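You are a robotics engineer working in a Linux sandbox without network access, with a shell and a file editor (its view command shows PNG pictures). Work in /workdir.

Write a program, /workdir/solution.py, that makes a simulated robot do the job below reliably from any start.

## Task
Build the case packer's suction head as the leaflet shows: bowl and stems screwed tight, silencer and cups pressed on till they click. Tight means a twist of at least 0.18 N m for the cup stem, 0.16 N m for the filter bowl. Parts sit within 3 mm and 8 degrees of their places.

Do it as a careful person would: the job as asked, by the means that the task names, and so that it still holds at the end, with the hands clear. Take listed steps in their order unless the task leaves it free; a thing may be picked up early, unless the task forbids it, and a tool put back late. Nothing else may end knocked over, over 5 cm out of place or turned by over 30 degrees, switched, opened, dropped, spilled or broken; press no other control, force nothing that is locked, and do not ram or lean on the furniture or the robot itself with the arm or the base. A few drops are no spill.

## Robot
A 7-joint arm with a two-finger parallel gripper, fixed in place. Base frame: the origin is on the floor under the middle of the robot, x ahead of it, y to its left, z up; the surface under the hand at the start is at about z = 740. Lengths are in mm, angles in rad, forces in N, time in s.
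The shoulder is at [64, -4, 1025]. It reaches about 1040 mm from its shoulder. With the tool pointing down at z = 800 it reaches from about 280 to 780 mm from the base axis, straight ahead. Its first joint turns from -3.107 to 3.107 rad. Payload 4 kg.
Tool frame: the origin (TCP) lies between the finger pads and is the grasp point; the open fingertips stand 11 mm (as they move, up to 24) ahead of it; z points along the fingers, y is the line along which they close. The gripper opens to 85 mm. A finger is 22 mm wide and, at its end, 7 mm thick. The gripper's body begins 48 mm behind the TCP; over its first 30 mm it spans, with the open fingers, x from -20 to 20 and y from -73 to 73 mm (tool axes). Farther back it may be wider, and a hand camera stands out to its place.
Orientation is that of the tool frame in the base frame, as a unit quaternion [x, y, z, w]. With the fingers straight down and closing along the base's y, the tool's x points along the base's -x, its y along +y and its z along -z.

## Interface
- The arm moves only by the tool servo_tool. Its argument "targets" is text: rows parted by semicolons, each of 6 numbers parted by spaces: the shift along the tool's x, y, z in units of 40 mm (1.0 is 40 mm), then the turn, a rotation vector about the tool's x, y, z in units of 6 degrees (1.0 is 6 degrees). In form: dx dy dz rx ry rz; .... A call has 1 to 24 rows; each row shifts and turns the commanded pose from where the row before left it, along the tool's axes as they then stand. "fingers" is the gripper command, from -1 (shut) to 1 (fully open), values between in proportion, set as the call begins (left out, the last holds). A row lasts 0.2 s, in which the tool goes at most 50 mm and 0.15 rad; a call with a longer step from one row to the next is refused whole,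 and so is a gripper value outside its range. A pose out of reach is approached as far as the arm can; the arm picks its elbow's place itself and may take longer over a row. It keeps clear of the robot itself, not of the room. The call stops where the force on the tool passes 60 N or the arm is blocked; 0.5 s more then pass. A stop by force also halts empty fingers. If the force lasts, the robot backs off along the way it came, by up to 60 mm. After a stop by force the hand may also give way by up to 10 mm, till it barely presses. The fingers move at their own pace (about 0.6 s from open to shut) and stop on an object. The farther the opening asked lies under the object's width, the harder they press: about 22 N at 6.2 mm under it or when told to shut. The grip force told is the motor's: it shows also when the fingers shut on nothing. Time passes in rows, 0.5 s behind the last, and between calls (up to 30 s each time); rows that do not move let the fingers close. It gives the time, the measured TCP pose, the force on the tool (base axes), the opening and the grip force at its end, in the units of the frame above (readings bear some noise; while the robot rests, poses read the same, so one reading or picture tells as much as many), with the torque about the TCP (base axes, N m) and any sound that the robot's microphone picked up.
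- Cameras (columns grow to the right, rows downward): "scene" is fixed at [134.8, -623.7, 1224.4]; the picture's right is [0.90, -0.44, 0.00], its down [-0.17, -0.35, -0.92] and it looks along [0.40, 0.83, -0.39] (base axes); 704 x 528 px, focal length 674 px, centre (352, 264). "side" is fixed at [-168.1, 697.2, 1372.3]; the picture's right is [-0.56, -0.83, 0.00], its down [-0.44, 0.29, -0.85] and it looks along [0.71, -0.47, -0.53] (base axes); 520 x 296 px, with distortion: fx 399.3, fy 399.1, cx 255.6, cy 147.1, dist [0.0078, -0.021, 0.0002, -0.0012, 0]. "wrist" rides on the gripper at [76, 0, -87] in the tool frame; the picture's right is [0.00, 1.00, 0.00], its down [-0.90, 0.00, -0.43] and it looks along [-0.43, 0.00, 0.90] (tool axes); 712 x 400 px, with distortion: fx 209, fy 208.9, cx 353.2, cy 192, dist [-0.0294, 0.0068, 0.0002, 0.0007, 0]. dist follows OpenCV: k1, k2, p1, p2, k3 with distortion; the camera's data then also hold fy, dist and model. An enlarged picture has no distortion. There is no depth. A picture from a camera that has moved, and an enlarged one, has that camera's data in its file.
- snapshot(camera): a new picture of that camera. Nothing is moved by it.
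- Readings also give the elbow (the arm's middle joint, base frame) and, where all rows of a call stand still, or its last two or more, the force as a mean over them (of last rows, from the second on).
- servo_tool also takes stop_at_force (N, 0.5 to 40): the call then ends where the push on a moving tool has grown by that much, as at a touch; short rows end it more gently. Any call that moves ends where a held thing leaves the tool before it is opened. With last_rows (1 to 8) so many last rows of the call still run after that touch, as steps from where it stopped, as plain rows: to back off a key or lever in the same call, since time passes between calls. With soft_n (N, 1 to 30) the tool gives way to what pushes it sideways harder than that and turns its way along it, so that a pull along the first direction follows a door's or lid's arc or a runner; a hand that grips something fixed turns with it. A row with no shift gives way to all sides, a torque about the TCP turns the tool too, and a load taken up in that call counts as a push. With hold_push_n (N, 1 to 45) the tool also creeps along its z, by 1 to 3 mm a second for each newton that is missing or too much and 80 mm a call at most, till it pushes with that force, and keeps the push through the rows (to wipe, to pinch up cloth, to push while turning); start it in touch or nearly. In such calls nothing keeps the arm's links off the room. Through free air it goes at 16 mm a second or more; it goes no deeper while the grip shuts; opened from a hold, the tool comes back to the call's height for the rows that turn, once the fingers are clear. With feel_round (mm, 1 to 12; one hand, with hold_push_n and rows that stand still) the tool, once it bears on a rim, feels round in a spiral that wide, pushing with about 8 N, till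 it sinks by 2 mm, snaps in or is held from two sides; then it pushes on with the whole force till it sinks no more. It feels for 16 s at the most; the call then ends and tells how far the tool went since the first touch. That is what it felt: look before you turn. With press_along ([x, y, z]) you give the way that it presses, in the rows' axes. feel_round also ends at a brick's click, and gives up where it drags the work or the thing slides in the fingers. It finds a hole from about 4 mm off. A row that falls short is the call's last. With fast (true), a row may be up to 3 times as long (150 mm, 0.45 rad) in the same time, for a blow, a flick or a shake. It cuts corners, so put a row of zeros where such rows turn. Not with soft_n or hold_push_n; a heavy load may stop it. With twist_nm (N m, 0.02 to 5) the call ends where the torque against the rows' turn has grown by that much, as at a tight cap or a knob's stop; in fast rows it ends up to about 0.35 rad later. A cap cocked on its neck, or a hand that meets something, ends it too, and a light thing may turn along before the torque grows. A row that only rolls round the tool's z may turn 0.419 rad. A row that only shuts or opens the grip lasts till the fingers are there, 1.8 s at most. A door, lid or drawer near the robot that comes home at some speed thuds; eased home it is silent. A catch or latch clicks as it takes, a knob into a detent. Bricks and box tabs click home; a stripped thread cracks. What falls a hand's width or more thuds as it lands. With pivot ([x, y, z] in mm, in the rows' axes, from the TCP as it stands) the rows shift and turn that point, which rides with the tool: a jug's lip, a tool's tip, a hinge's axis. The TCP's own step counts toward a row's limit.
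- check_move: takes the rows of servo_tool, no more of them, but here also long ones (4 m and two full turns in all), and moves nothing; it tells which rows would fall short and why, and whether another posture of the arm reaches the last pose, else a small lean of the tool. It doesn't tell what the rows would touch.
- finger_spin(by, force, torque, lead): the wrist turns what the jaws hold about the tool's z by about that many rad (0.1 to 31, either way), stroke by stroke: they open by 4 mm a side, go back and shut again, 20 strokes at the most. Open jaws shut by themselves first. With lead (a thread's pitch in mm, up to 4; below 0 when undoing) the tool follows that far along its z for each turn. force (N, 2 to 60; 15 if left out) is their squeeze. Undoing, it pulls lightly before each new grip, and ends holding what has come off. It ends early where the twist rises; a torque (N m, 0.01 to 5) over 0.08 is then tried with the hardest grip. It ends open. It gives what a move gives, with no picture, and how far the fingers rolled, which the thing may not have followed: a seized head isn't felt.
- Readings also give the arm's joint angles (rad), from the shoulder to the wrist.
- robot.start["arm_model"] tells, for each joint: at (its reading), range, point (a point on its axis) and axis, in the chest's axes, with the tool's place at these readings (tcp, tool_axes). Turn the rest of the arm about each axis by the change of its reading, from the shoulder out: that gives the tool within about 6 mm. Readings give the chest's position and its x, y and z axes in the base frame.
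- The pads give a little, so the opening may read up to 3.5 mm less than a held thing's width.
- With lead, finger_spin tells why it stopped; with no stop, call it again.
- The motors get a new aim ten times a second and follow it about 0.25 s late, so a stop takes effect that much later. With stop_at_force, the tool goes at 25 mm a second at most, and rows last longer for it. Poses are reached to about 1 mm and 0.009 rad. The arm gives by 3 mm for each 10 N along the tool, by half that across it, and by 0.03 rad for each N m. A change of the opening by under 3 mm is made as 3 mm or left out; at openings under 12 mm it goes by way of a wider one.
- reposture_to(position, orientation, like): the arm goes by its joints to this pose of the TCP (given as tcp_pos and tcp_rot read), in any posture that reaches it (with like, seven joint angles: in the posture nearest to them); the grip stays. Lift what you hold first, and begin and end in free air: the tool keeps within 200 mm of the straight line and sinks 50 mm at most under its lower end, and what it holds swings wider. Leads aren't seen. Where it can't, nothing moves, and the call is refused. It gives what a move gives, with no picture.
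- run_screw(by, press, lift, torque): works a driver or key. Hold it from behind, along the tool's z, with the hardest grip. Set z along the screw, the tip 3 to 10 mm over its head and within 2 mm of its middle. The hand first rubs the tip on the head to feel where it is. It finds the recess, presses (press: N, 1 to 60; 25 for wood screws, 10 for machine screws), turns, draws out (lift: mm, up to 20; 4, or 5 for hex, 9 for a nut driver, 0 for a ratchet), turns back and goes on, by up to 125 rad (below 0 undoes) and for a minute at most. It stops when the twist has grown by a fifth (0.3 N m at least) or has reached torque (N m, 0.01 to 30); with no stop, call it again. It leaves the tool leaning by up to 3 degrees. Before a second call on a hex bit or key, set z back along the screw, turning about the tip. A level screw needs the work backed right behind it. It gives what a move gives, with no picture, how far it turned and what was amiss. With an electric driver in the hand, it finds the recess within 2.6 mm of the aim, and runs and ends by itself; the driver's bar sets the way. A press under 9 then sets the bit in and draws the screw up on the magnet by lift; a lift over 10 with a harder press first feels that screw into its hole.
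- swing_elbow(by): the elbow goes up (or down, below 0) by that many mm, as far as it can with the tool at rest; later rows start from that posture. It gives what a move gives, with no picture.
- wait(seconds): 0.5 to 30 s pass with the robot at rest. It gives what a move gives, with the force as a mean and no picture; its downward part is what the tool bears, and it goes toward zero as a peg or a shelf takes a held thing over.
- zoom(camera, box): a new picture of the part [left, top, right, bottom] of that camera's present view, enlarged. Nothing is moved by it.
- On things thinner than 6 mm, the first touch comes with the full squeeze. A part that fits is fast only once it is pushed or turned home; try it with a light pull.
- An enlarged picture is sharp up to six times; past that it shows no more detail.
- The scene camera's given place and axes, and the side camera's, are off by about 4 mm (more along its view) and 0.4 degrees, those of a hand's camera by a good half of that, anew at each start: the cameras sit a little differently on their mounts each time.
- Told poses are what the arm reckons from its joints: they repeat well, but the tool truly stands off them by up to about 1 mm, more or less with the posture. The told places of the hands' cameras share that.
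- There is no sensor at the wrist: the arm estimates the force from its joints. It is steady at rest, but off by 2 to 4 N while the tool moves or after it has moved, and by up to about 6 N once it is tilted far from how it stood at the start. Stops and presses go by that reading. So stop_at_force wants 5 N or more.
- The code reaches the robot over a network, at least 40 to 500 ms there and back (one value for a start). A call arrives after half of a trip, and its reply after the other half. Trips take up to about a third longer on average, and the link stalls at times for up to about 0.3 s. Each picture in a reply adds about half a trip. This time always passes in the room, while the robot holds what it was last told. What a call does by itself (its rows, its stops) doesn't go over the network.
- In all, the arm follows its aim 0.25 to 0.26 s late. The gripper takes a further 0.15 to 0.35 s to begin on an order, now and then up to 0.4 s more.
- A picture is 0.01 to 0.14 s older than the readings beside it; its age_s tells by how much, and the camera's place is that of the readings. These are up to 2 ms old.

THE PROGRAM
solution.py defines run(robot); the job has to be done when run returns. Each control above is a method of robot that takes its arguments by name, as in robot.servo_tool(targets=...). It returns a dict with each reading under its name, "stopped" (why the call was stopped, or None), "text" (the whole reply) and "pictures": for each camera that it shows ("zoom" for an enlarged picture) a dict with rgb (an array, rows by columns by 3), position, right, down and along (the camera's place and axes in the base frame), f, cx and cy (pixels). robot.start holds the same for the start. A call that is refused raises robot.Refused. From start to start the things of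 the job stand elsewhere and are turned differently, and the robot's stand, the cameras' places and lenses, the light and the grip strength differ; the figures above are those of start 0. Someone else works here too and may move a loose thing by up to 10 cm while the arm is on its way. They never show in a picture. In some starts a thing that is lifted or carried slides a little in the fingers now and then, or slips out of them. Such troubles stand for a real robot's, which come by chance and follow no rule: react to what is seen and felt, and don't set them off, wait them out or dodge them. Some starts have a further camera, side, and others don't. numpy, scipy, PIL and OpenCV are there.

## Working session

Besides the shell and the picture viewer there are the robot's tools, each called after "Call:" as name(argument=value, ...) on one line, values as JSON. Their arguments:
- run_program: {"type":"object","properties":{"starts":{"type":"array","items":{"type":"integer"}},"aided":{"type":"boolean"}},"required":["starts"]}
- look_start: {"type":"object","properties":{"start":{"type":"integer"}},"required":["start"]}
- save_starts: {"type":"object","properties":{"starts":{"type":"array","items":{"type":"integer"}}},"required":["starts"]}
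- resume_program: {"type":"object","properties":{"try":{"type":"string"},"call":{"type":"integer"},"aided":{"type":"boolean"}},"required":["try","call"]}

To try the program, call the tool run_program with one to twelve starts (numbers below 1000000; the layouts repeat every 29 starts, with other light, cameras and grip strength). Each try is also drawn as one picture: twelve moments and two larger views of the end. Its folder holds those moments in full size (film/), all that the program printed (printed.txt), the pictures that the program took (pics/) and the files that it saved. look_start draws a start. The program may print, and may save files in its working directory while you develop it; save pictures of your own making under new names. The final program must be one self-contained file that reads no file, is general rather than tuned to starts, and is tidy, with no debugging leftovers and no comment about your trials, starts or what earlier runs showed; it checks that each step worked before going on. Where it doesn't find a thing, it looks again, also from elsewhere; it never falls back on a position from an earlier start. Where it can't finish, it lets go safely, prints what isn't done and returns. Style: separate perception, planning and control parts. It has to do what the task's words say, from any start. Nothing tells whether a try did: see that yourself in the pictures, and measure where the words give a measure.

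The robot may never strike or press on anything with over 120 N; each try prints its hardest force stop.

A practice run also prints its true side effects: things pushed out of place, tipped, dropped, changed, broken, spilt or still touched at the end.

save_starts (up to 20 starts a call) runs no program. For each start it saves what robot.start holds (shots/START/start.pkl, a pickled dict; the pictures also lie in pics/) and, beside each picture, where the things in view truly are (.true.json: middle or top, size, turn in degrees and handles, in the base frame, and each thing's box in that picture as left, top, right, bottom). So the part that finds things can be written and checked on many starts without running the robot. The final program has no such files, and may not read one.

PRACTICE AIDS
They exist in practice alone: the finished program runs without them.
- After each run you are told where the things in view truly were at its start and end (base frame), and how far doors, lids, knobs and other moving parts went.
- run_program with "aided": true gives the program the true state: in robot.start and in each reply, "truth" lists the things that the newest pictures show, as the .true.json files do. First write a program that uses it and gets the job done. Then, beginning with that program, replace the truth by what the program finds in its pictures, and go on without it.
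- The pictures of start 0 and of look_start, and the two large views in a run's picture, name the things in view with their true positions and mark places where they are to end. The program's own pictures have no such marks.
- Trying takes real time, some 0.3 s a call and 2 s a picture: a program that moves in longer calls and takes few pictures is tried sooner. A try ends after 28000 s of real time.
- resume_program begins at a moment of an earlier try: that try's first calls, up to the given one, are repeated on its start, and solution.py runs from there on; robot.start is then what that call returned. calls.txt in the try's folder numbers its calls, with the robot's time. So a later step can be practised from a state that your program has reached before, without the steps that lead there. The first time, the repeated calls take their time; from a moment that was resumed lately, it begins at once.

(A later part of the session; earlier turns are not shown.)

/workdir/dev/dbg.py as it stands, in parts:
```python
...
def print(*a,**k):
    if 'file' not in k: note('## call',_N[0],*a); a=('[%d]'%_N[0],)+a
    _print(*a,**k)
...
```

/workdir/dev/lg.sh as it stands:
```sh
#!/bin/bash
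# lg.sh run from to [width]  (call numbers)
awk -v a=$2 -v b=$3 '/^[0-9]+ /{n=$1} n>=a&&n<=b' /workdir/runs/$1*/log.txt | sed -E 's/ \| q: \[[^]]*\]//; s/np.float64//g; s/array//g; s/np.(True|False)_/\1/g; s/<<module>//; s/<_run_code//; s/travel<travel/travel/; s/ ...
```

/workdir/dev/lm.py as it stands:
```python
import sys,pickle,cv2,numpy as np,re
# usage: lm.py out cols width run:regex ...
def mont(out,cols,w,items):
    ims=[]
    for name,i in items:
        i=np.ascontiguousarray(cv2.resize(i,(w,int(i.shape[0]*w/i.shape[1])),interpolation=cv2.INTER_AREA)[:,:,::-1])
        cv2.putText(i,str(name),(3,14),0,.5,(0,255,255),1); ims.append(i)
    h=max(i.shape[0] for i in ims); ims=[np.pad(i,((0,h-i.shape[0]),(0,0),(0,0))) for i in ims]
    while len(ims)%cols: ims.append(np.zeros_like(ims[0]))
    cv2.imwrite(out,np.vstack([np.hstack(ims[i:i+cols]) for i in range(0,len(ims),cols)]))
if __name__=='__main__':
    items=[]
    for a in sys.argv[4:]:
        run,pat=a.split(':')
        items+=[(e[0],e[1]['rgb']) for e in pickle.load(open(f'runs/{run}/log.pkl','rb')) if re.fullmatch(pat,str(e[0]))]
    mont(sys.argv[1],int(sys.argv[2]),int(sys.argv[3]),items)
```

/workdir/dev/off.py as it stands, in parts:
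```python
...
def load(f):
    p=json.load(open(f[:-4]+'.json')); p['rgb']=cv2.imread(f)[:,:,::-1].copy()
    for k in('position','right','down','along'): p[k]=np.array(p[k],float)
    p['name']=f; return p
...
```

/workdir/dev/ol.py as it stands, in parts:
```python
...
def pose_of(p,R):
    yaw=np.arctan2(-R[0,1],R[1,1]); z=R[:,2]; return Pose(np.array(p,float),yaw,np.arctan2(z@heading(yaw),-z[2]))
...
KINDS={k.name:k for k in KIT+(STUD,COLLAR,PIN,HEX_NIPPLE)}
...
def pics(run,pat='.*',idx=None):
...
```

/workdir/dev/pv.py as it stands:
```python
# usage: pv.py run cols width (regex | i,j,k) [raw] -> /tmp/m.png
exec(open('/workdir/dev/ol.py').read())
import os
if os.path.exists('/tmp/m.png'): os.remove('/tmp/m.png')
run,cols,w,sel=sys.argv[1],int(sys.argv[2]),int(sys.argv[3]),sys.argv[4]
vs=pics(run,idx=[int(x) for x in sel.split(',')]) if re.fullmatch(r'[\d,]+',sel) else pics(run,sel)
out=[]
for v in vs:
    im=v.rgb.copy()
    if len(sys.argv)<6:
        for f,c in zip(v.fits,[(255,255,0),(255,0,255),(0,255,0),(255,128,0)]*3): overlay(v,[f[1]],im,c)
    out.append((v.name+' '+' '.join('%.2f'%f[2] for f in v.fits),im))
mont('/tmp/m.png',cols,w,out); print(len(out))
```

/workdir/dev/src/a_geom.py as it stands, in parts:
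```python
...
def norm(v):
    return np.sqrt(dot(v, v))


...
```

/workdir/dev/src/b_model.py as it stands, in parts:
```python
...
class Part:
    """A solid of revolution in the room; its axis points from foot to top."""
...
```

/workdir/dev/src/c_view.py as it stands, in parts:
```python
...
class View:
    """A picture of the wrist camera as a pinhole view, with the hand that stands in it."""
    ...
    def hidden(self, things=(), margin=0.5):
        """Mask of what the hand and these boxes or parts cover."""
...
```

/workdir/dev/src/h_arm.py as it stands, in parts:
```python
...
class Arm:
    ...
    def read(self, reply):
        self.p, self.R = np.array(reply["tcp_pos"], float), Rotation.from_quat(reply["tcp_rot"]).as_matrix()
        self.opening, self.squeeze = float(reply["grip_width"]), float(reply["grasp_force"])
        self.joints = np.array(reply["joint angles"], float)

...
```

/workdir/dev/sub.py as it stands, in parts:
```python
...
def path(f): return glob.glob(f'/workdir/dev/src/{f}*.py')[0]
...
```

```bash
cd /workdir; python dev/pv.py 025_start31 2 712 124,128 && cp /tmp/m.png /tmp/a.png; python dev/pv.py 025_start31 2 712 124,128 raw; python -c "
from PIL import Image
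a=Image.open('/tmp/a.png');b=Image.open('/tmp/m.png');c=Image.new('RGB',(a.width,a.height*2));c.paste(a,(0,0));c.paste(b,(0,a.height));c.save('/tmp/m.png')"; cat dev/src/d_edges.py; sed -n 1,135p dev/src/b_model.py
```

```text
2
2
def outline(part, view):
    """Points and tangents of the part's silhouette, creases and rims that face the camera."""
    kind = part.kind
    nodes = kind.profile + kind.rims
    points = part.circles(nodes, 56).reshape(-1, 3)
    tangents = unit(np.cross(part.axis, points - part.middle))
    creases = sharp_nodes(kind)
    marked = np.repeat([node in creases or node in kind.rims for node in nodes], 56)
    eye_height, eye_radius = part.local(view.origin)
    open_to_view = np.repeat([node in kind.rims and node[1] < kind.radius_at(node[0]) - 1
                              and (eye_height > kind.length if node[0] > 3 else eye_height < 0) for node in nodes], 56)
    toward = unit(view.origin - part.at(eye_height))
    sideways = np.cross(part.axis, toward)
    limbs = []
    for (h0, r0), (h1, r1) in zip(kind.profile, kind.profile[1:]):
        slope = (r1 - r0) / max(h1 - h0, 1e-6)
        cosine = (r0 + slope * (eye_height - h0)) / max(eye_radius, 1e-6)
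        if h1 - h0 > 2 and abs(cosine) < 1:
            for side in (-1, 1):
                radial = cosine * toward + side * np.sqrt(1 - cosine ** 2) * sideways
                limbs += [(part.at(h) + (r0 + slope * (h - h0)) * radial, unit(part.axis + slope * radial))
                          for h in np.arange(h0 + 0.8, h1 - 0.5, 1.3)]
    if limbs:
        limb_points, limb_tangents = np.array(limbs).transpose(1, 0, 2)
        points, tangents = np.vstack([points, limb_points]), np.vstack([tangents, limb_tangents])
        marked, open_to_view = (np.pad(flags, (0, len(limbs))) for flags in (marked, open_to_view))
    steps = np.geomspace(0.6, 70, 40)[:, None]
    rays = unit(view.origin - points)[:, None]
    seen = ~part.contains(points[:, None] + steps * rays, 0.05).any(1) | open_to_view
    silhouette = ~part.contains(points[:, None] - steps * rays, 0.05).any(1)
    keep = seen & (silhouette | marked)
    return points[keep], tangents[keep], silhouette[keep]


def sharp_nodes(kind):
    """The profile's nodes at which the surface bends outward by much."""
    nodes = np.array([(0, 0), *kind.profile, (kind.length, 0)], float)
    direction = np.arctan2(*np.diff(nodes, axis=0).T)
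    return [node for node, bend in zip(kind.profile, np.diff(direction)) if bend > 1.0]


class Edges:
    """Strength of a view's edges across given directions, from 0 to 1."""

    def __init__(self, view, blur=0.0):
        self.view = view
        tone = cv2.GaussianBlur(view.tone, (0, 0), blur) if blur > 0.3 else view.tone
        gx, gy = (cv2.Sobel(tone, cv2.CV_32F, *order) / 8 for order in ((1, 0), (0, 1)))
        self.tensor = np.dstack([dot(gx, gx), dot(gx, gy), dot(gy, gy)])
        grain = np.sqrt(np.median(self.tensor[::3, ::3, 0] + self.tensor[::3, ::3, 2]))
        self.middling = 2 * grain + 0.12 / np.hypot(1.0, blur / 1.3)

    def gradient(self, pixels, normals):
        xx, xy, yy = np.moveaxis(self.view.lookup(self.tensor, pixels), -1, 0)
        nx, ny = np.moveaxis(normals, -1, 0)
        over = np.maximum(xx * nx * nx + 2 * xy * nx * ny + yy * ny * ny, 0.0)
        return np.maximum(np.sqrt(over) - np.sqrt(np.maximum(xx + yy - over, 0.0)), 0.0)

    def strength(self, pixels, normals):
        gradient = self.gradient(pixels, normals)
        return gradient / (gradient + self.middling)

    def nearest(self, pixels, normals, reach):
        """Offset along each normal of the best edge within reach, and its strength."""
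        offsets = np.arange(-np.ceil(reach) - 1, np.ceil(reach) + 1.1, 0.5)
        profile = self.gradient(pixels[:, None] + offsets[:, None] * normals[:, None], normals[:, None])
        left, mid, right = profile[:, :-2], profile[:, 1:-1], profile[:, 2:]
        peaks = np.where((mid >= left) & (mid > right), mid / (mid + self.middling), 0.0)
        best = np.arange(len(pixels)), np.argmax(peaks * np.exp(-0.5 * (offsets[1:-1] / reach) ** 2), 1)
        curvature = np.minimum(left[best] - 2 * mid[best] + right[best], -1e-6)
        return offsets[1:-1][best[1]] + 0.25 * np.clip((left[best] - right[best]) / curvature, -2, 2), peaks[best]


def image_normals(view, points, tangents):
    pixels = view.project(points)
    along = unit(view.project(points + 0.05 * tangents) - pixels)
    return pixels, np.stack([-along[:, 1], along[:, 0]], 1)


def in_sight(view, pixels, hidden):
    return view.inside(pixels, 4) & (view.lookup(hidden.view(np.uint8), pixels, False) == 0)


FAIR_MATCH, GOOD_MATCH, SURE_MATCH = 0.45, 0.55, 0.68


@dataclass
class Fit:
    part: Part
    match: float        # share of the outline in sight that lies on edges of the picture
    seen: float         # share of the outline that is in sight


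def fit_part(view, part, freedoms, hidden):
    """Moves the part till its outline lies on the picture's edges.

    Each freedom is (shift, turn, span): the motion for one unit, which should move the outline by
    about a millimetre, and how many units are searched either way.
    """
    shifts, turns, spans = (np.array(column, float) for column in zip(*freedoms))
    scale = view.scale(part.middle)

    def moved(points, amounts):
        return part.middle + amounts @ shifts + (points - part.middle) @ rot(amounts @ turns).T

    def visible():
        points, tangents, silhouette = outline(part, view)
        pixels, normals = image_normals(view, points, tangents)
        keep = in_sight(view, pixels, hidden)
        return points[keep], pixels[keep], normals[keep], np.where(silhouette, 1.0, 0.6)[keep], keep.mean()

    for step, reach in ((max(spans.max() / 9, 0.6), spans), (0.5, np.minimum(spans, 2.0))):
        points, pixels, normals, weights, seen = visible()
        if len(points) < 20:
            return Fit(part, 0.0, seen)
        thin = slice(None, None, len(points) // 120 + 1)
        motion = np.stack([view.project(moved(points[thin], one)) - pixels[thin] for one in np.eye(len(spans))])
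        grid = np.stack(np.meshgrid(*[step * np.arange(-(r // step), r // step + 1) for r in reach]), -1)
        grid = grid.reshape(-1, len(spans))
        strength = Edges(view, 0.4 * step * scale).strength(
            pixels[thin] + np.tensordot(grid, motion, 1), normals[thin])
        score = strength @ weights[thin] / weights[thin].sum() - 0.03 * ((grid / spans) ** 2).sum(1)
        best = grid[np.argmax(score)]
        part = part.shifted(best @ shifts).turned(best @ turns)
    edges = Edges(view)
    for reach in (0.7, 0.4, 0.3):
        points, pixels, normals, weights, seen = visible()
        if len(points) < 20:
            return Fit(part, 0.0, seen)
        offsets, strength = edges.nearest(pixels, normals, max(reach * scale, 1.5))
        motion = np.stack([((view.project(moved(points, 0.1 * one)) - pixels) * normals).sum(1) / 0.1
                           for one in np.eye(len(spans))], 1)
        trust = weights * strength ** 2 / scale
        best = least_squares(lambda x: np.r_[trust * (motion @ x - offsets), 0.15 * x], np.zeros(len(spans)),
                             loss="soft_l1", f_scale=0.08).x
        part = part.shifted(best @ shifts).turned(best @ turns)
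    on_edge = (strength > 0.4) & (np.abs(motion @ best - offsets) < max(0.4 * scale, 1.2))
    return Fit(part, on_edge @ weights / weights.sum(), seen)


def fit_resting(view, part, span, hidden):
    """Refines the place of a part that rests on a level surface."""
    freedoms = [(heading(0.0), STILL, span), (heading(np.pi / 2), STILL, span)]
    if part.lies:
        freedoms.append((STILL, UP / 20, 0.8 * span))
    return fit_part(view, part, freedoms, hidden)


def fit_held(view, part):
    """The part as it sits between the pads, and whether it has slid or swung.

    One view hardly tells a shift along the fingers from one across them, so a part that shows
    nearly where it is expected is taken to be as deep in the fingers as it was gripped.
    """
    x, y, z = view.pose.R.T
    hidden = view.hidden(margin=0.3)
    squash = min(view.opening / (2 * part.kind.radius - 0.7), 1.0) if part.kind.soft else 1.0
    view = view.narrowed(squash)
    steady = fit_part(view, part, [(x, STILL, 3.0), (y, STILL, 2.0)], hidden)
    shift = steady.part.middle - part.middle
    in_place = abs(shift @ x) < 1.5
    slid = fit_part(view, part, [(-UP, STILL, 12.0), (STILL, y / 20, 8.0), (y, STILL, 2.0)], hidden)
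    if not in_place or steady.match < max(slid.match - 0.1, GOOD_MATCH):
        swung = fit_part(view, part, [(x, STILL, 9.0), (z, STILL, 9.0), (STILL, y / 20, 12.0), (y, STILL, 0.4)], hidden)
        other = swung if swung.match > slid.match + 0.1 else slid
        differs = norm(other.part.middle - steady.part.middle) > 2.2 or other.part.axis @ part.axis < np.cos(0.07)
        if not in_place or steady.match < FAIR_MATCH or (differs and other.match > steady.match + 0.1):
            return (other.part if other.match > SURE_MATCH else part), True
    return steady.part.shifted((squash - 1) * ((steady.part.middle - view.pose.p) @ y) * y), False


def fit_on_site(view, part, rise, hidden):
    """Finds how high a part stands that can be up to `rise` over its place."""
    x, y, _ = view.pose.R.T
    fit = fit_part(view, part.shifted(rise / 2 * UP), [(UP, STILL, rise / 2 + 3), (y, STILL, 3.0)], hidden)
    if part.kind.radius < STEM.radius or part.kind is CUP:
        return fit
    return fit_part(view, fit.part, [(axis, STILL, 3.0) for axis in (x, y, UP)], hidden)


def band_contrast(view, part, hidden):
    """How much brighter the part is where it should be pale than where it would be if it were reversed."""
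    def brightness(heights):
        middles = part.foot + np.array(heights)[:, None] * part.axis
        toward = view.origin - middles
        pixels = view.project(middles + part.kind.radius * unit(toward - np.outer(toward @ part.axis, part.axis)))
        seen = in_sight(view, pixels, hidden)
        return view.lookup(view.tone, pixels)[seen].mean() if seen.any() else np.nan

    heights = np.arange(1.0, part.kind.length - 1)
    limits, colours = zip(*part.kind.colours)
    shades = np.array(colours)[np.searchsorted(limits, heights)]
    mirrored = np.array(colours)[np.searchsorted(limits, part.kind.length - heights)]
    telling = heights[(shades == "pale") & (mirrored == "dark")][1:-1]
    return np.nan_to_num(brightness(telling) - brightness(part.kind.length - telling)) if len(telling) else 0.0


def find_resting(view, part, hidden):
    """The resting part as a close view shows it, maybe resting otherwise than thought; None if it is not there."""
    def either_way(guess, span):
        fit = fit_resting(view, guess, span, hidden)
        if guess.kind.reversible:
            return fit
        other = fit_resting(view, fit.part.end_for_end(), 4.0, hidden)
        lead = other.match - fit.match - 0.1 * np.clip(band_contrast(view, fit.part, hidden), -3, 3)
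        return other if lead > 0.1 else fit

    fit = either_way(part, 7.0)
    if fit.match < SURE_MATCH:
        other = either_way(scan(view, part.kind, [np.r_[part.middle[:2], part.bottom]], 12.0, hidden)[0], 4.0)
        fit = other if other.match > max(fit.match + 0.1, SURE_MATCH) else fit
    enough = FAIR_MATCH if norm(fit.part.middle - part.middle) < 3.0 and part.kind is BOWL else GOOD_MATCH
    return fit.part if fit.match > enough and fit.seen > 0.4 else None


# ======================================================================================
# What is known beforehand: the kit, the plate, the hand and the arm
# ======================================================================================

TABLE_Z = 740.0
PLATE_Z = 788.0
PLATE_HALF = np.array([111.6, 65.5])
PLATE_THICK = 14.0
FOOT_HALF = np.array([135.0, 42.0])
STUDS = ((88.0, 43.0), (88.0, -43.0), (-88.0, 43.0), (-88.0, -43.0))
POST = (28.0, 0.0)
NIPPLE = (-36.0, 0.0)
LEAFLET_HALF_WIDTH = 210.0
LEAFLET_HEIGHT = 265.0
LEAFLET_LEAN = 0.48


@dataclass(frozen=True, eq=False)
class Kind:
    """A solid of revolution, standing as it is to be mounted."""
    name: str
    profile: tuple              # (height, radius) from foot to top
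    colours: tuple              # (up to height, colour)
    rims: tuple = ()            # (height, radius) of other circles that show: bore mouths and seams
    count: int = 1
    reversible: bool = False    # both ends alike
    rolls_on: tuple = None      # heights of the two circles it lies on, if they differ
    soft: bool = False          # squashes in a grip

    @property
    def length(self):
        return self.profile[-1][0]

    @cached_property
    def radius(self):
        return max(r for _, r in self.profile)

    @property
    def flat(self):
        """Whether it falls on its face by itself when it is let go at a slant."""
        return self.length < self.radius

    def radius_at(self, height):
        heights, radii = np.array(self.profile).T
        return np.interp(height, heights + 1e-6 * np.arange(len(heights)), radii, -9.0, -9.0)


ELEMENT = Kind("filter element", ((0, 11.6), (0.5, 12), (35.5, 12), (36, 11.6)), ((36, "pale"),),
               rims=((1, 5.5), (35, 5.5)), reversible=True)
BOWL = Kind("filter bowl", ((0, 23.7), (14, 23.7), (14, 22.6), (45, 22.5), (50.2, 18.6)),
            ((14, "dark"), (50.2, "clear")), rims=((14, 19.7),))
SILENCER = Kind("silencer", ((0, 8.3), (0.7, 9), (36.6, 9), (38, 7.7)),
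                ((14, "dark"), (32, "pale"), (38, "dark")), rims=((13.8, 9), (32.1, 9)))
RING = Kind("spacer ring", ((0, 11.5), (0.5, 12), (7.5, 12), (8, 11.5)), ((8, "red"),),
            rims=((0.6, 5.3), (7.4, 5.3)), count=4, reversible=True)
STEM = Kind("cup stem", ((0, 12.3), (0.7, 13), (15, 13), (16, 12), (16, 7.5), (31, 7.5), (32, 12.1), (36, 12.1),
                         (36, 9), (49.3, 9), (50, 8.3)), ((50, "brass"),),
            rims=((42.8, 9), (49.5, 6.4)), count=4, rolls_on=(15, 36))
STRAINER = Kind("dust strainer", ((0, 4.9), (1.3, 6), (17.7, 6), (19, 4.9)), ((19, "grey"),),
                count=4, reversible=True)
CUP = Kind("suction cup", ((0, 13), (12, 13), (20, 19), (25.7, 13.4), (38.2, 20), (39, 20)), ((39, "blue"),),
           count=4, rolls_on=(20, 39), soft=True)
KIT = (ELEMENT, BOWL, SILENCER, RING, STEM, STRAINER, CUP)

STUD = Kind("stud", ((0, 5), (17, 5), (18, 4)), ((18, "grey"),))
COLLAR = Kind("collar", ((0, 18.2), (8, 18.2)), ((8, "grey"),), ((8, 14.7),))
PIN = Kind("post", ((0, 5), (19, 5), (20, 4)), ((20, "grey"),))
HEX_NIPPLE = Kind("nipple", ((0, 8), (5, 8), (5, 4), (19, 4), (20, 3)), ((20, "grey"),))


@dataclass(eq=False)
class Part:
    """A solid of revolution in the room; its axis points from foot to top."""
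    kind: Kind
    middle: np.ndarray
    axis: np.ndarray

    @staticmethod
    def standing(kind, foot):
        return Part(kind, np.asarray(foot, float) + UP * kind.length / 2, UP)

    @staticmethod
    def lying(kind, xy, yaw, level):
        """The part on its side, its top toward heading(yaw)."""
        low, high = kind.rolls_on or (1e-3, kind.length - 1e-3)
        r_low, r_high = (kind.radius_at(np.array([h - 0.01, h + 0.01])).max() if kind.rolls_on
                         else kind.radius for h in (low, high))
        rise = np.arctan2(r_high - r_low, high - low)
        z = level + r_low * np.cos(rise) + (kind.length / 2 - low) * np.sin(rise)
        return Part(kind, np.array([xy[0], xy[1], z]), np.cos(rise) * heading(yaw) + np.sin(rise) * UP)

    @property
    def foot(self):
        return self.at(0.0)

    @property
    def top(self):
        return self.at(self.kind.length)

    @property
    def yaw(self):
        return np.arctan2(self.axis[1], self.axis[0])

    @property
    def lies(self):
        return abs(self.axis[2]) < 0.7

    @property
    def upright(self):
        return self.axis[2] > 0.7

    @property
    def bottom(self):
        heights, radii = np.array(self.kind.profile).T
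        return np.min(self.foot[2] + heights * self.axis[2] - radii * norm(self.axis[:2]))

    def at(self, height):
        return self.middle + (height - self.kind.length / 2) * self.axis

    def shifted(self, by):
        return Part(self.kind, self.middle + by, self.axis)

    def turned(self, vector):
        return Part(self.kind, self.middle, rot(vector) @ self.axis)

    def end_for_end(self):
        """The part at rest in the same place, the other way round."""
        if self.lies:
            return Part.lying(self.kind, self.middle, self.yaw + np.pi, self.bottom)
        return Part(self.kind, self.middle, -self.axis)

    def into(self, pose):
        """The part in the frame of the tool at that pose."""
        return Part(self.kind, pose.R.T @ (self.middle - pose.p), pose.R.T @ self.axis)
```

View /tmp/m.png

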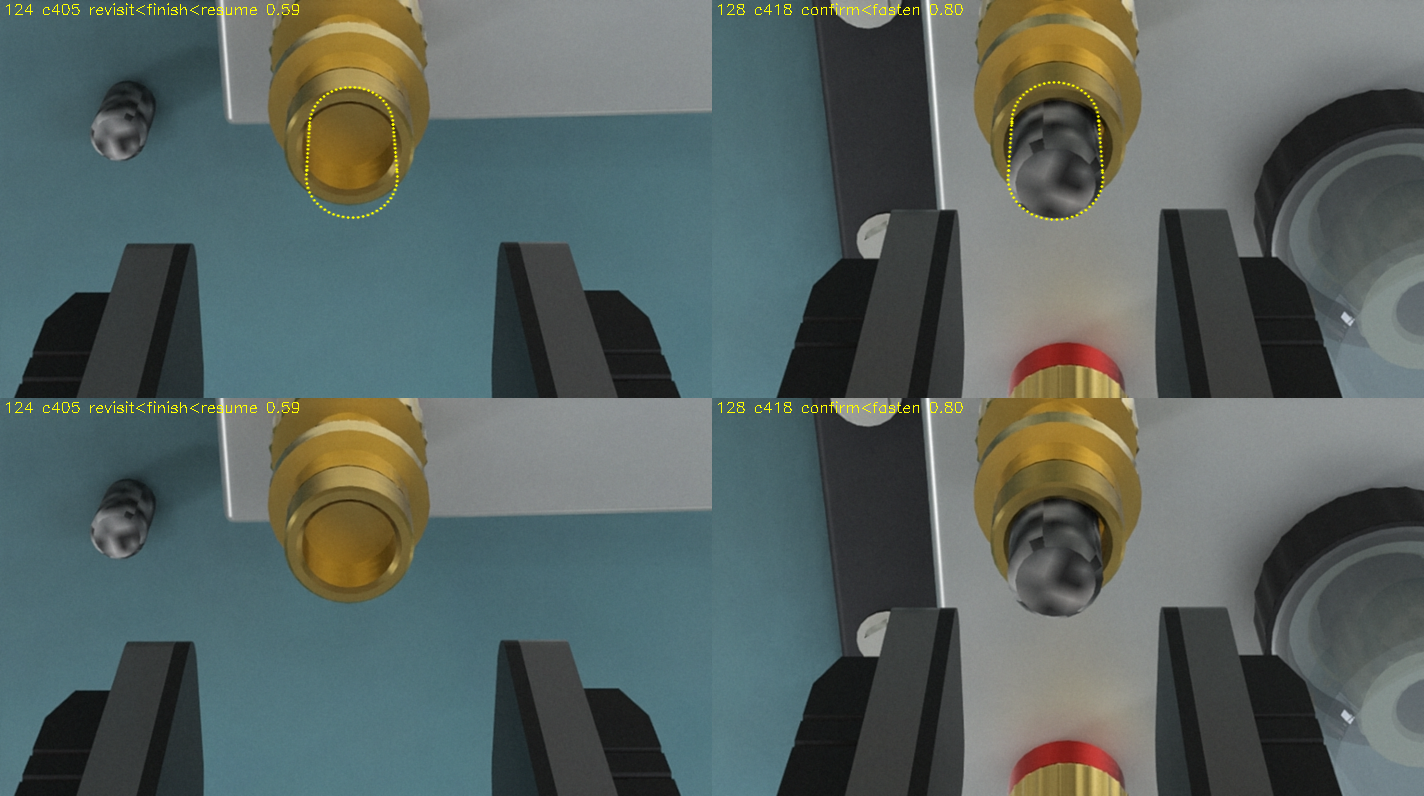

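```bash
cd /workdir; cat > dev/t_col.py <<'E'
exec(open('/workdir/dev/ol.py').read())
import collections,os
S=collections.defaultdict(list)
for r in sorted(glob.glob('/workdir/runs/02[45]_start*')):
    if not os.path.exists(r+'/pics.pkl'): continue
    run=r.split('/')[-1]
    for e in pickle.load(open(r+'/pics.pkl','rb')):
        if not e['name'].startswith('examine') or not e['fits']: continue
        pic=dict(e['pic']); pic['rgb']=cv2.imdecode(pic['rgb'],1); pic['position']=np.array(pic['position'])-e['bias']
        v=View(pic,pose_of(e['p'],e['R']),e['w'],e['mount']); f=e['fits'][-1]; part=Part(KINDS[f[0]],f[4],f[5])
        hand=v.hidden(margin=1.5); inside=v.hidden([part],-0.5)&~hand
        rr,g,b=np.log(v.rgb[inside].astype(float)+4).T
        S[f[0]].append((run[4:],e['n'],e['name'][8:14],f[6],np.median(rr-(g+b)/2),np.median(b-g)))
for k,l in S.items():
    a=np.array([x[3:] for x in l]); print(k,len(l),'match',np.percentile(a[:,0],[0,5,50,100]),'warm',np.percentile(a[:,1],[0,5,50,95,100]),'cool',np.percentile(a[:,2],[0,5,50,95,100]))
    for x in l:
        if x[3]<.68 and k!='filter bowl': print('   ',x[:3],np.array(x[3:]))
E
python dev/t_col.py
```

```text
filter element 16 match [0.77 0.79 0.84 0.92] warm [0.05 0.08 0.16 0.25 0.25] cool [-0.24 -0.24 -0.17 -0.1  -0.1 ]
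filter bowl 16 match [0.84 0.85 0.89 0.92] warm [-0.13 -0.11 -0.03  0.07  0.07] cool [-0.08 -0.08 -0.01  0.05  0.06]
silencer 19 match [0.25 0.26 0.97 1.  ] warm [-0.06 -0.03  0.02  0.15  0.15] cool [-0.11 -0.1  -0.03  0.04  0.05]
    ('start16', 84, 'revisi') [ 0.25 -0.02  0.04]
    ('start16', 91, 'revisi') [0.33 0.   0.01]
    ('start16', 98, 'revisi') [ 0.26 -0.02  0.04]
spacer ring 67 match [0.11 0.38 0.86 0.9 ] warm [-0.02  0.41  1.5   1.65  1.7 ] cool [-0.34 -0.27 -0.18 -0.03  0.03]
    ('start16', 189, 'revisi') [ 0.24 -0.02  0.03]
    ('start6', 189, 'revisi') [ 0.18  0.04 -0.03]
    ('start6', 266, 'revisi') [ 0.11  0.05 -0.04]
    ('start6', 313, 'revisi') [ 0.12  0.05 -0.04]
cup stem 61 match [0.14 0.91 0.96 0.99] warm [-0.03  0.53  0.61  0.71  0.73] cool [-0.93 -0.86 -0.74 -0.67  0.  ]
    ('start31', 275, 'revisi') [ 0.14 -0.03  0.  ]
dust strainer 60 match [0.59 0.82 0.91 0.95] warm [-0.05 -0.05  0.06  0.15  0.64] cool [-0.81 -0.11 -0.05  0.04  0.04]
    ('start31', 405, 'revisi') [ 0.59  0.64 -0.81]
suction cup 131 match [0.12 0.49 0.98 1.  ] warm [-1.   -0.99 -0.86 -0.71  0.02] cool [-0.04  0.42  0.49  0.58  0.58]
    ('start10', 368, 'revisi') [ 0.16 -0.44  0.22]
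    ('start10', 410, 'revisi') [ 0.54 -0.91  0.54]
    ('start10', 438, 'revisi') [ 0.12 -0.36  0.1 ]
    ('start10', 445, 'revisi') [ 0.46 -0.97  0.56]
    ('start10', 452, 'revisi') [ 0.53 -0.94  0.55]
    ('start17', 386, 'revisi') [ 0.14 -0.29  0.02]
    ('start34', 548, 'revisi') [ 0.62 -0.95  0.51]
    ('start34', 569, 'revisi') [ 0.19  0.02 -0.04]
    ('start34', 576, 'revisi') [ 0.23 -0.23  0.01]
    ('start34', 583, 'revisi') [ 0.19  0.02 -0.04]
    ('start34', 604, 'confir') [ 0.55 -0.92  0.5 ]
    ('start34', 607, 'revisi') [ 0.6  -0.92  0.5 ]
```

```bash
cd /workdir; dev/lg.sh 025_start34 540 625 190 | grep -v "^ fit" | cut -c1-175
```

```text
540 zoom measure_held<take pic 155 
 measure_held True held [-0.11 0.78 28.1 ] [-0.01 0. -1. ]
541 servo travel<align {'n': 10} 1823.9 | [641.2 -286.7 960.5] | F: [-0.1 -2.3 1.6] | w: 36.7 | g: 2.1
542 zoom align pic 156 
 measure_held True held [-0.17 0.77 28.1 ] [-0.01 -0. -1. ]
 site_offset [0. 0. 0.]
543 servo creep<lower {saf: 8.0 'n': 10} 1828.1 | [640.3 -286.5 912.1] | F: [-2.0 -2.1 0.6] | w: 38.8 | g: 7.3
544 servo lower<slip_on {saf: 6.0 'n': 20} 1832.2 | [640.7 -286.7 893.0] | F: [-1.0 -1.8 2.4] | w: 39.6 | g: 15.9 | stopped in row 16 FORCE
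 lower foot 57.4
545 servo grip<release {'fingers': 0.01 'n': 1} 1833.8 | [640.7 -286.8 892.9] | F: [-1.1 -1.7 2.0] | w: 42.8 | g: 0.2
546 wait wait<slip_on {'seconds': 1.0} 1835.7 | [640.7 -286.8 893.0] | F: [-1.1 -1.6 2.0] | w: 42.8 | g: 0.1
547 servo travel<revisit {'fingers': 0.41 'n': 3} 1837.3 | [639.6 -287.4 940.8] | F: [-0.2 -1.4 0.2] | w: 59.7 | g: 0.1
548 zoom examine<revisit pic 157 
 examine rise -1.3
549 servo creep<reach {saf: 8.0 'n': 13} 1841.7 | [640.4 -287.9 878.4] | F: [-1.3 -1.0 0.7] | w: 59.7 | g: 0.1
550 servo grip<grasp {'fingers': -1.0 'n': 1} 1844.1 | [640.7 -287.3 879.2] | F: [-1.6 -0.8 0.4] | w: 40.0 | g: 40.7
551 servo press<click {'hold_push_n': 12.0 'soft_n': 2.0 'n': 8} 1846.7 | [640.7 -287.7 877.8] | F: [-2.5 -0.3 11.0] | w: 40.0 | g: 40.9
552 servo press<click {'hold_push_n': 22.0 'soft_n': 2.0 'n': 8} 1849.2 | [640.3 -288.0 876.2] | F: [-3.0 0.0 20.5] | w: 40.0 | g: 40.5
553 servo press<click {'hold_push_n': 33.0 'soft_n': 2.0 'n': 8} 1851.7 | [639.5 -288.8 868.5] | F: [-4.2 -1.0 28.8] | w: 39.6 | g: 39.8
554 servo grip<click {'fingers': -0.2 'n': 1} 1854.2 | [638.4 -288.9 868.4] | F: [-1.6 -1.3 1.6] | w: 39.6 | g: 24.6
555 servo give_up_site<click {'n': 13} 1857.7 | [634.0 -286.4 866.3] | F: [11.0 -9.6 -11.6] | w: 39.6 | g: 25.0 | heard: snap
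## call 555 Setback: the cup did not go home.
556 wait wait<resume {'seconds': 2.0} 1860.6 | [633.8 -286.3 866.4] | F: [9.7 -8.9 -10.9] | w: 39.6 | g: 24.6
557 servo grip<set_down {'fingers': -1.0 'n': 1} 1862.3 | [633.8 -286.3 866.5] | F: [11.1 -9.6 -12.2] | w: 39.6 | g: 40.2
558 servo travel<hover {'n': 11} 1866.3 | [417.7 -255.2 839.5] | F: [0.3 -0.5 0.7] | w: 39.6 | g: 40.2 | heard: pop
559 servo travel<hover {'n': 3} 1867.8 | [417.1 -254.9 960.2] | F: [-1.2 -1.5 -2.1] | w: 39.6 | g: 40.3
560 servo travel<hover {'n': 5} 1869.8 | [414.7 -253.8 817.7] | F: [-0.2 -2.6 0.5] | w: 39.6 | g: 40.0
561 zoom measure_held<hover pic 158 
 measure_held False held [10.56 0.56 14.1 ] [-0.35 -0. -0.94]
562 servo travel<hover {'n': 4} 1873.9 | [396.1 -201.7 806.6] | F: [0.0 -1.8 -0.1] | w: 39.6 | g: 40.0
563 zoom measure_held<hover pic 159 
 measure_held True held [10.54 0.61 14.1 ] [-0.35 -0. -0.94]
564 servo creep<set_down {saf: 8.0 'n': 5} 1876.8 | [396.8 -201.7 784.5] | F: [0.7 -2.1 0.9] | w: 39.6 | g: 40.2
565 servo set_down<resume {saf: 6.0 'n': 22} 1879.8 | [396.7 -201.8 777.0] | F: [0.0 -0.6 2.3] | w: 39.6 | g: 40.1 | stopped in row 11 FORCE
566 servo grip<release {'fingers': 0.22 'n': 1} 1881.3 | [396.7 -201.8 777.0] | F: [0.4 -0.8 1.7] | w: 52.0 | g: 0.0
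567 servo let_go<set_down {'n': 2} 1883.4 | [409.3 -209.0 816.8] | F: [-1.6 -1.5 1.4] | w: 52.0 | g: 0.1
568 servo travel<revisit {'fingers': 0.41 'n': 10} 1887.1 | [640.7 -286.8 942.4] | F: [-0.8 -2.7 0.0] | w: 60.0 | g: 0.2
569 zoom examine<revisit pic 160 
 examine None
570 servo travel<nudge {'fingers': 0.98 'n': 13} 1891.5 | [640.1 -287.6 942.2] | F: [-1.3 -2.0 -0.2] | w: 84.0 | g: 0.1
571 servo creep<nudge {saf: 8.0 'n': 13} 1895.0 | [640.0 -287.2 880.8] | F: [-0.8 -1.8 -1.0] | w: 84.0 | g: 0.0
572 servo grip<nudge {'fingers': -0.02 'n': 1} 1896.7 | [640.1 -287.5 881.5] | F: [-0.2 -1.4 -0.9] | w: 41.7 | g: 0.1
573 wait wait<nudge {'seconds': 0.5} 1898.1 | [640.1 -287.5 881.5] | F: [-0.2 -1.4 -0.9] | w: 41.7 | g: 0.0
574 servo grip<nudge {'fingers': 0.41 'n': 1} 1899.7 | [640.0 -287.5 881.5] | F: [-0.3 -1.4 -0.9] | w: 60.4 | g: 0.1
575 servo nudge<revisit {'n': 3} 1901.2 | [639.8 -286.0 942.0] | F: [-1.4 -0.9 -0.3] | w: 60.4 | g: 0.0
 nudge True
576 zoom examine<revisit pic 161 
 examine None
577 servo travel<nudge {'fingers': 0.98 'n': 13} 1905.5 | [640.0 -288.7 941.7] | F: [-0.5 -0.8 1.6] | w: 84.3 | g: 0.0
578 servo creep<nudge {saf: 8.0 'n': 13} 1909.0 | [640.8 -287.3 880.6] | F: [-0.7 -2.3 0.6] | w: 84.3 | g: 0.0
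579 servo grip<nudge {'fingers': -0.02 'n': 1} 1911.3 | [640.7 -287.3 880.6] | F: [-0.7 -2.3 0.5] | w: 41.7 | g: 0.1
580 wait wait<nudge {'seconds': 0.5} 1912.7 | [640.7 -287.3 880.5] | F: [-0.7 -2.3 0.6] | w: 41.7 | g: 0.1
581 servo grip<nudge {'fingers': 0.41 'n': 1} 1914.2 | [640.7 -287.3 880.5] | F: [-0.7 -2.3 0.5] | w: 60.4 | g: 0.0
582 servo nudge<revisit {'n': 3} 1915.7 | [639.8 -287.0 941.5] | F: [0.2 -1.3 -0.1] | w: 60.4 | g: 0.1
 nudge True
583 zoom examine<revisit pic 162 
 examine None
 choose cup [ 401. -205. 760.] up roll 0 tilt 0 lean 0 end 0 slack 16 aside 0
584 servo travel<close_in {'fingers': 0.32 'n': 7} 1919.0 | [400.5 -203.1 816.4] | F: [0.4 -0.5 1.3] | w: 56.4 | g: 0.1
585 zoom close_in<fetch pic 163 
586 servo creep<reach {saf: 8.0 'n': 7} 1922.2 | [400.2 -205.7 787.1] | F: [-0.5 -1.0 -0.6] | w: 56.4 | g: 0.1
587 servo grip<grip_lightly {'fingers': -0.15 'n': 1} 1924.4 | [400.2 -205.6 787.2] | F: [-0.6 -1.1 -0.9] | w: 37.2 | g: 1.6 | stopped in row 1: the held thing left the tool; 
588 wait wait<grip_lightly {'seconds': 2.0} 1927.3 | [400.2 -205.7 787.3] | F: [-0.6 -1.1 -1.0] | w: 36.7 | g: 1.7
589 servo take<fetch {'n': 2} 1928.6 | [400.1 -205.5 814.6] | F: [-1.1 -0.8 -0.4] | w: 36.7 | g: 1.6
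590 zoom measure_held<take pic 164 
 measure_held True held [-0.77 0.92 27.8 ] [ 0. 0. -1.]
591 servo travel<align {'n': 11} 1932.7 | [641.3 -286.1 960.6] | F: [-1.4 -2.6 -0.6] | w: 36.7 | g: 1.9
592 zoom align<resume pic 165 
 measure_held True held [-0.83 0.74 27.8 ] [ 0. -0. -1.]
 site_offset [0. 0. 0.]
593 servo creep<lower {saf: 8.0 'n': 11} 1937.0 | [640.9 -286.1 912.1] | F: [-1.0 -2.4 0.1] | w: 39.3 | g: 8.0
594 servo lower<slip_on {saf: 6.0 'n': 20} 1941.9 | [641.8 -287.9 892.0] | F: [-0.3 -2.7 -1.0] | w: 40.0 | g: 17.4 | stopped in row 18 FORCE
 lower foot 56.7
595 servo grip<release {'fingers': 0.01 'n': 1} 1943.4 | [641.1 -287.5 892.0] | F: [-1.1 -2.7 -1.2] | w: 42.8 | g: 0.0
596 wait wait<slip_on {'seconds': 1.0} 1945.3 | [641.2 -287.5 892.0] | F: [-1.0 -2.6 -1.2] | w: 42.8 | g: 0.0
597 servo travel<revisit {'fingers': 0.41 'n': 4} 1947.0 | [640.1 -287.3 941.0] | F: [0.1 -2.3 -0.7] | w: 60.0 | g: 0.1
598 zoom examine<revisit pic 166 
 examine rise 3.6
599 servo creep<reach {saf: 8.0 'n': 12} 1951.2 | [639.8 -287.8 883.8] | F: [-1.1 -0.1 0.8] | w: 60.0 | g: 0.0
600 servo grip<grasp {'fingers': -1.0 'n': 1} 1953.2 | [639.6 -287.9 883.8] | F: [-1.0 -0.1 0.6] | w: 40.0 | g: 41.2
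601 servo press<click {'hold_push_n': 12.0 'soft_n': 2.0 'n': 8} 1955.7 | [639.7 -289.1 881.6] | F: [-2.7 -1.5 10.4] | w: 40.0 | g: 40.9 | heard: snap
602 servo grip<release {'fingers': 0.15 'n': 1} 1957.6 | [639.9 -288.9 881.5] | F: [-0.2 -1.2 0.0] | w: 49.6 | g: 0.1
603 servo confirm<fasten {'n': 2} 1958.9 | [638.8 -287.0 907.7] | F: [-1.1 -1.0 -0.2] | w: 49.6 | g: 0.0
604 zoom examine<confirm pic 167 
 examine None
## call 604 Setback: the cup is not at its place.
605 wait wait<resume {'seconds': 2.0} 1962.7 | [638.9 -287.2 908.0] | F: [-1.1 -1.1 0.1] | w: 49.6 | g: 0.0
606 servo travel<revisit {'fingers': 0.41 'n': 3} 1964.4 | [641.0 -288.2 941.3] | F: [0.0 -1.2 0.7] | w: 60.4 | g: 0.0
607 zoom examine<revisit pic 168 
 examine rise 2.7
 work_through DONE cup (-88.0 -43.0) t=1964 real=2369
608 servo withdraw {'n': 1} 1966.3 | [640.9 -288.1 940.9] | F: [0.0 -1.3 0.7] | w: 60.4 | g: 0.0
609 servo withdraw {'n': 4} 1968.8 | [490.3 -212.3 999.0] | F: [-0.9 -1.6 0.4] | w: 60.4 | g: 0.1
## call 609 The head is built.
```

```bash
cd /workdir; python dev/pv.py 025_start34 3 640 156,157,160,165,166,168; dev/lg.sh 025_start34 540 625 190 | grep  "^ fit" | cut -c1-175 | head -30; ls runs/025_start34 runs/025_start34/film
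```

```text
6
 fit cup 2 at [ 528.72 -453.28 786.79] d_tool [-0.11 0.84 0. ] turn 0.0 match 0.92 seen 0.79
 fit cup 3 at [ 528.8 -453.36 787.15] d_tool [ 0. 0.84 -0.37] turn 0.0 match 0.92 seen 0.78
 fit cup 2 at [ 640.63 -287.54 932.22] d_tool [-0.06 0.04 -0. ] turn 0.0 match 0.94 seen 0.79
 fit cup 3 at [ 640.68 -287.59 932.43] d_tool [ 0. 0.07 -0.21] turn 0.3 match 0.89 seen 0.79
 fit stem 2 at [ 637.62 -289.04 821. ] d_tool [-1.31 2.78 -0. ] turn 0.0 match 0.90 seen 0.72
 fit cup 2 at [ 639.9 -287.43 850.73] d_tool [ 0.04 0.33 13.42] turn 0.0 match 0.62 seen 1.00
 fit cup 2 at [ 415.01 -249.99 788.9 ] d_tool [-1.34 -2.97 -0. ] turn 0.0 match 0.30 seen 0.81
 fit cup 3 at [ 416. -250.9 790.25] d_tool [-0. -2.81 -1.35] turn 4.6 match 0.43 seen 0.81
 fit cup 4 at [ 423.08 -260.17 803.25] d_tool [ 11.13 0.56 -14.37] turn 20.0 match 0.87 seen 0.68
 fit cup 2 at [ 400.39 -204.58 789.58] d_tool [-0.02 0.05 -0. ] turn 0.0 match 0.95 seen 0.68
 fit cup 3 at [ 400.41 -204.6 789.62] d_tool [-0.01 0.05 -0.04] turn 0.0 match 0.95 seen 0.68
 fit cup 2 at [ 639.79 -287.66 870.31] d_tool [ 0.02 0.58 -6.16] turn 0.0 match 0.19 seen 1.00
 fit cup 2 at [ 638.71 -286.49 860.24] d_tool [-0.02 -1.48 3.91] turn 0.0 match 0.23 seen 1.00
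 fit cup 2 at [ 639.55 -288.15 858.45] d_tool [-0.03 1.12 5.7 ] turn 0.0 match 0.19 seen 1.00
 fit cup 2 at [ 400.04 -205.15 759.5 ] d_tool [-0.34 0.54 0. ] turn 0.0 match 0.99 seen 1.00
 fit cup 2 at [ 399.8 -204.99 759.5 ] d_tool [-0.3 -0.01 0. ] turn 0.0 match 0.20 seen 1.00
 fit cup 2 at [ 398.92 -205.95 786.08] d_tool [-0.32 0.99 0. ] turn 0.0 match 0.90 seen 0.77
 fit cup 3 at [ 399.23 -206.07 787.2 ] d_tool [ 0. 0.93 -1.12] turn 0.0 match 0.96 seen 0.76
 fit cup 2 at [ 640.09 -286.29 932.62] d_tool [-0.06 -0.13 0. ] turn 0.0 match 0.84 seen 0.78
 fit cup 3 at [ 640.15 -286.32 933.4 ] d_tool [-0. -0.13 -0.78] turn 0.2 match 0.88 seen 0.76
 fit stem 2 at [ 637.7 -289.27 821. ] d_tool [-1.14 2.95 0. ] turn 0.0 match 0.86 seen 0.72
 fit cup 2 at [ 638.87 -289.5 855.65] d_tool [-0.01 2.63 8.5 ] turn 0.0 match 0.75 seen 1.00
 fit cup 2 at [ 638.88 -289.46 854.31] d_tool [0.02 2.6 1.69] turn 0.0 match 0.55 seen 1.00
 fit cup 2 at [ 638.84 -289.58 854.67] d_tool [0.05 2.72 9.48] turn 0.0 match 0.60 seen 1.00
runs/025_start34:
calls.txt
film
film.png
log.txt
pics
pics.pkl
printed.txt
room.pkl
solution.py

runs/025_start34/film:
00_0s.png
01_24s.png
02_86s.png
03_193s.png
04_275s.png
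05_446s.png
06_555s.png
07_820s.png
08_1055s.png
09_1345s.png
10_1838s.png
11_1969s.png
```

View /tmp/m.png

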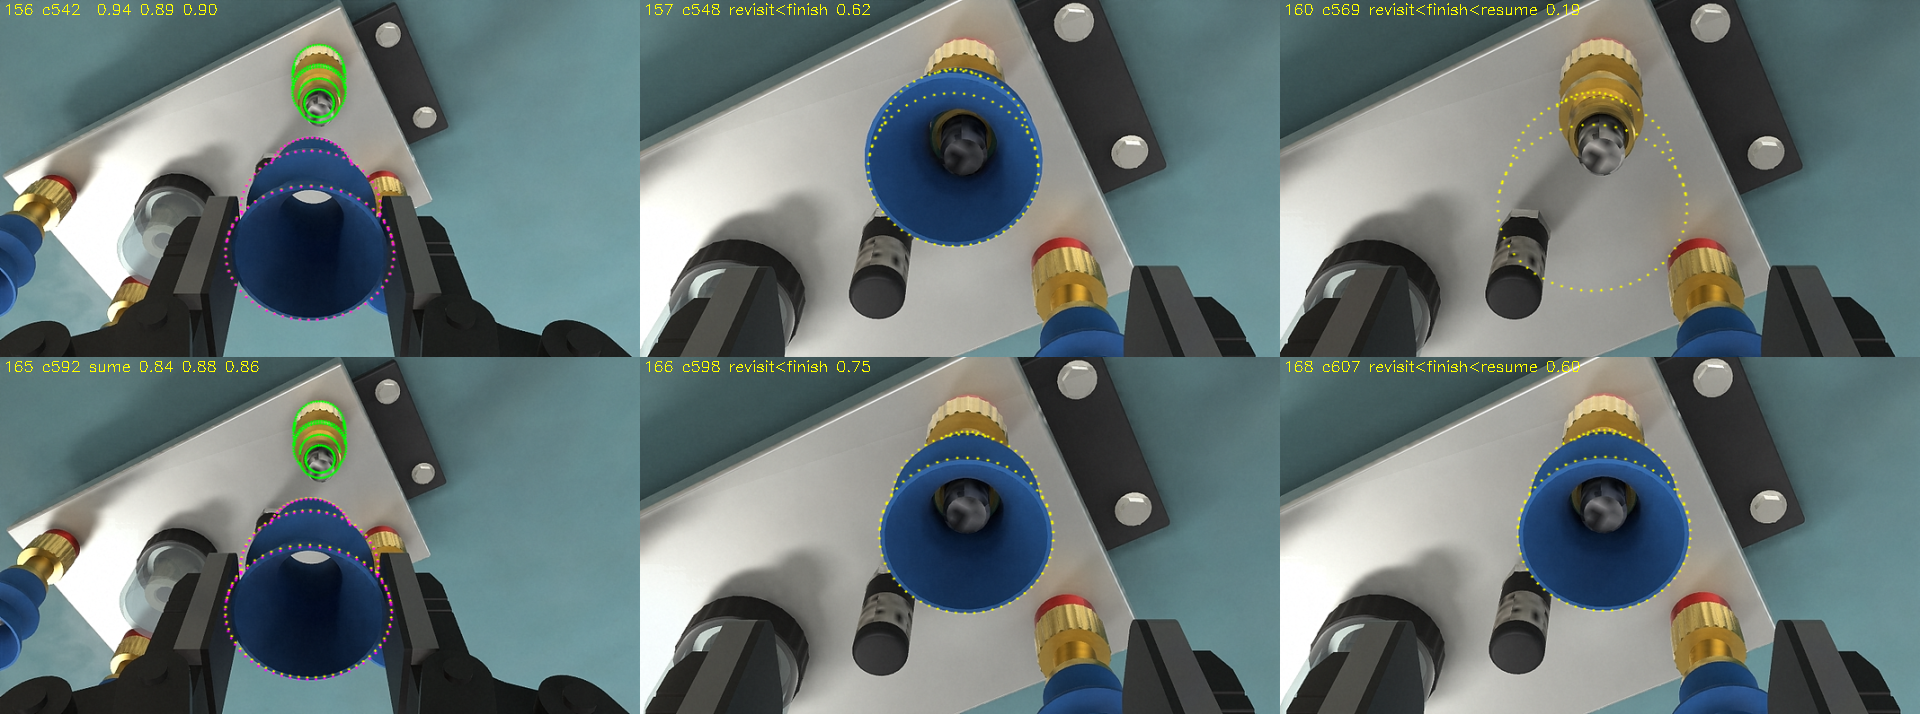

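```bash
cd /workdir; grep "site_offset\|DONE\|adjust_plate" runs/025_start34/log.txt | sed -E 's/ \([0-9.]+s\)$//; s/work_through//; s/np.float64//g; s/array//g' | cut -c1-130 | head -70; for r in runs/024_start* runs/025_start{7,30,31}; do echo -n "$r "; grep site_offset $r/log.txt | python -c "
import sys,re,numpy as np
a=np.array([[float(x) for x in re.findall(r'-?\d+\.\d*',l.split('[')[1].split(']')[0])] for l in sys.stdin]); n=np.linalg.norm(a,axis=1); print(len(a),'max %.2f'%n.max(),'zeros',(n==0).sum())"; done
```

```text
   adjust_plate (([ 595.06, -199.93]), (91.21), ([  1.07,  -1.85,  -0.82,  -6.79,  11.44, -21.46]), (0.9))
   adjust_plate (([ 595.25, -200.04]), (91.17), ([  0.68,  -0.87,  -0.24,  -2.91,  12.44, -19.57]), (0.69))
   adjust_plate (([ 595.48, -200.83]), (91.08), '', (0.77))
   site_offset [ 0.28 -0.8   0.  ]
    DONE filter element (28.0, 0.0) t=278 real=881
   adjust_plate (([ 595.85, -201.27]), (91.19), '', (0.73))
   site_offset [ 0.6  -1.23  0.  ]
    DONE filter bowl (28.0, 0.0) t=409 real=973
   adjust_plate (([ 593.88, -201.17]), (91.15), '', (0.79))
   site_offset [-1.38 -1.14  0.  ]
    DONE silencer (-36.0, 0.0) t=515 real=1074
   adjust_plate (([ 596.26, -199.61]), (91.17), '', (0.82))
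   site_offset [1.01 0.43 0.  ]
    DONE spacer ring (88.0, 43.0) t=540 real=1096
   adjust_plate (([ 595.31, -201.54]), (90.79), '', (0.2))
   site_offset [0. 0. 0.]
    DONE spacer ring (88.0, -43.0) t=571 real=1124
   adjust_plate (([ 593.48, -200.32]), (91.21), '', (0.79))
   site_offset [-1.7  -0.31  0.  ]
    DONE spacer ring (-88.0, 43.0) t=599 real=1149
   adjust_plate (([ 594.77, -200.14]), (90.89), '', (0.18))
   site_offset [0. 0. 0.]
    DONE spacer ring (-88.0, -43.0) t=654 real=1204
   adjust_plate (([ 596.64, -200.04]), (91.17), '', (1.0))
   site_offset [1.4 0.  0. ]
    DONE cup stem (88.0, 43.0) t=829 real=1338
   adjust_plate (([ 596.59, -201.9 ]), (91.24), '', (1.0))
   site_offset [ 1.24 -1.82  0.  ]
    DONE cup stem (88.0, -43.0) t=1006 real=1475
   adjust_plate (([ 595.25, -200.04]), (91.17), '', 0.0)
   site_offset [-2.18  0.4   0.  ]
    DONE cup stem (-88.0, 43.0) t=1192 real=1617
   adjust_plate (([ 595.25, -200.04]), (91.17), '', 0.0)
   site_offset [0. 0. 0.]
    DONE cup stem (-88.0, -43.0) t=1413 real=1798
   site_offset [ 1.58 -0.01  0.  ]
    DONE dust strainer (88.0, 43.0) t=1441 real=1828
   site_offset [ 1.74 -2.08  0.  ]
    DONE dust strainer (88.0, -43.0) t=1495 real=1885
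   site_offset [-2.5  -0.13  0.  ]
    DONE dust strainer (-88.0, 43.0) t=1546 real=1940
   site_offset [0. 0. 0.]
    DONE dust strainer (-88.0, -43.0) t=1599 real=1993
   site_offset [ 1.51 -0.15  0.  ]
    DONE suction cup (88.0, 43.0) t=1644 real=2033
   site_offset [ 1.53 -2.03  0.  ]
    DONE suction cup (88.0, -43.0) t=1689 real=2078
   site_offset [-2.43 -0.37  0.  ]
    DONE suction cup (-88.0, 43.0) t=1781 real=2181
   site_offset [0. 0. 0.]
   site_offset [0. 0. 0.]
    DONE suction cup (-88.0, -43.0) t=1964 real=2369
runs/024_start10 19 max 1.90 zeros 1
runs/024_start11 19 max 2.38 zeros 0
runs/024_start12 19 max 0.74 zeros 0
runs/024_start13 19 max 1.52 zeros 0
runs/024_start14 19 max 2.38 zeros 1
runs/024_start15 19 max 2.29 zeros 3
runs/024_start16 19 max 1.72 zeros 1
runs/024_start17 19 max 1.36 zeros 1
runs/024_start6 19 max 1.76 zeros 1
runs/024_start7 19 max 1.48 zeros 1
runs/024_start8 6 max 1.41 zeros 1
runs/024_start9 19 max 1.09 zeros 1
runs/025_start7 19 max 0.64 zeros 0
runs/025_start30 19 max 1.97 zeros 0
runs/025_start31 18 max 1.00 zeros 0
```

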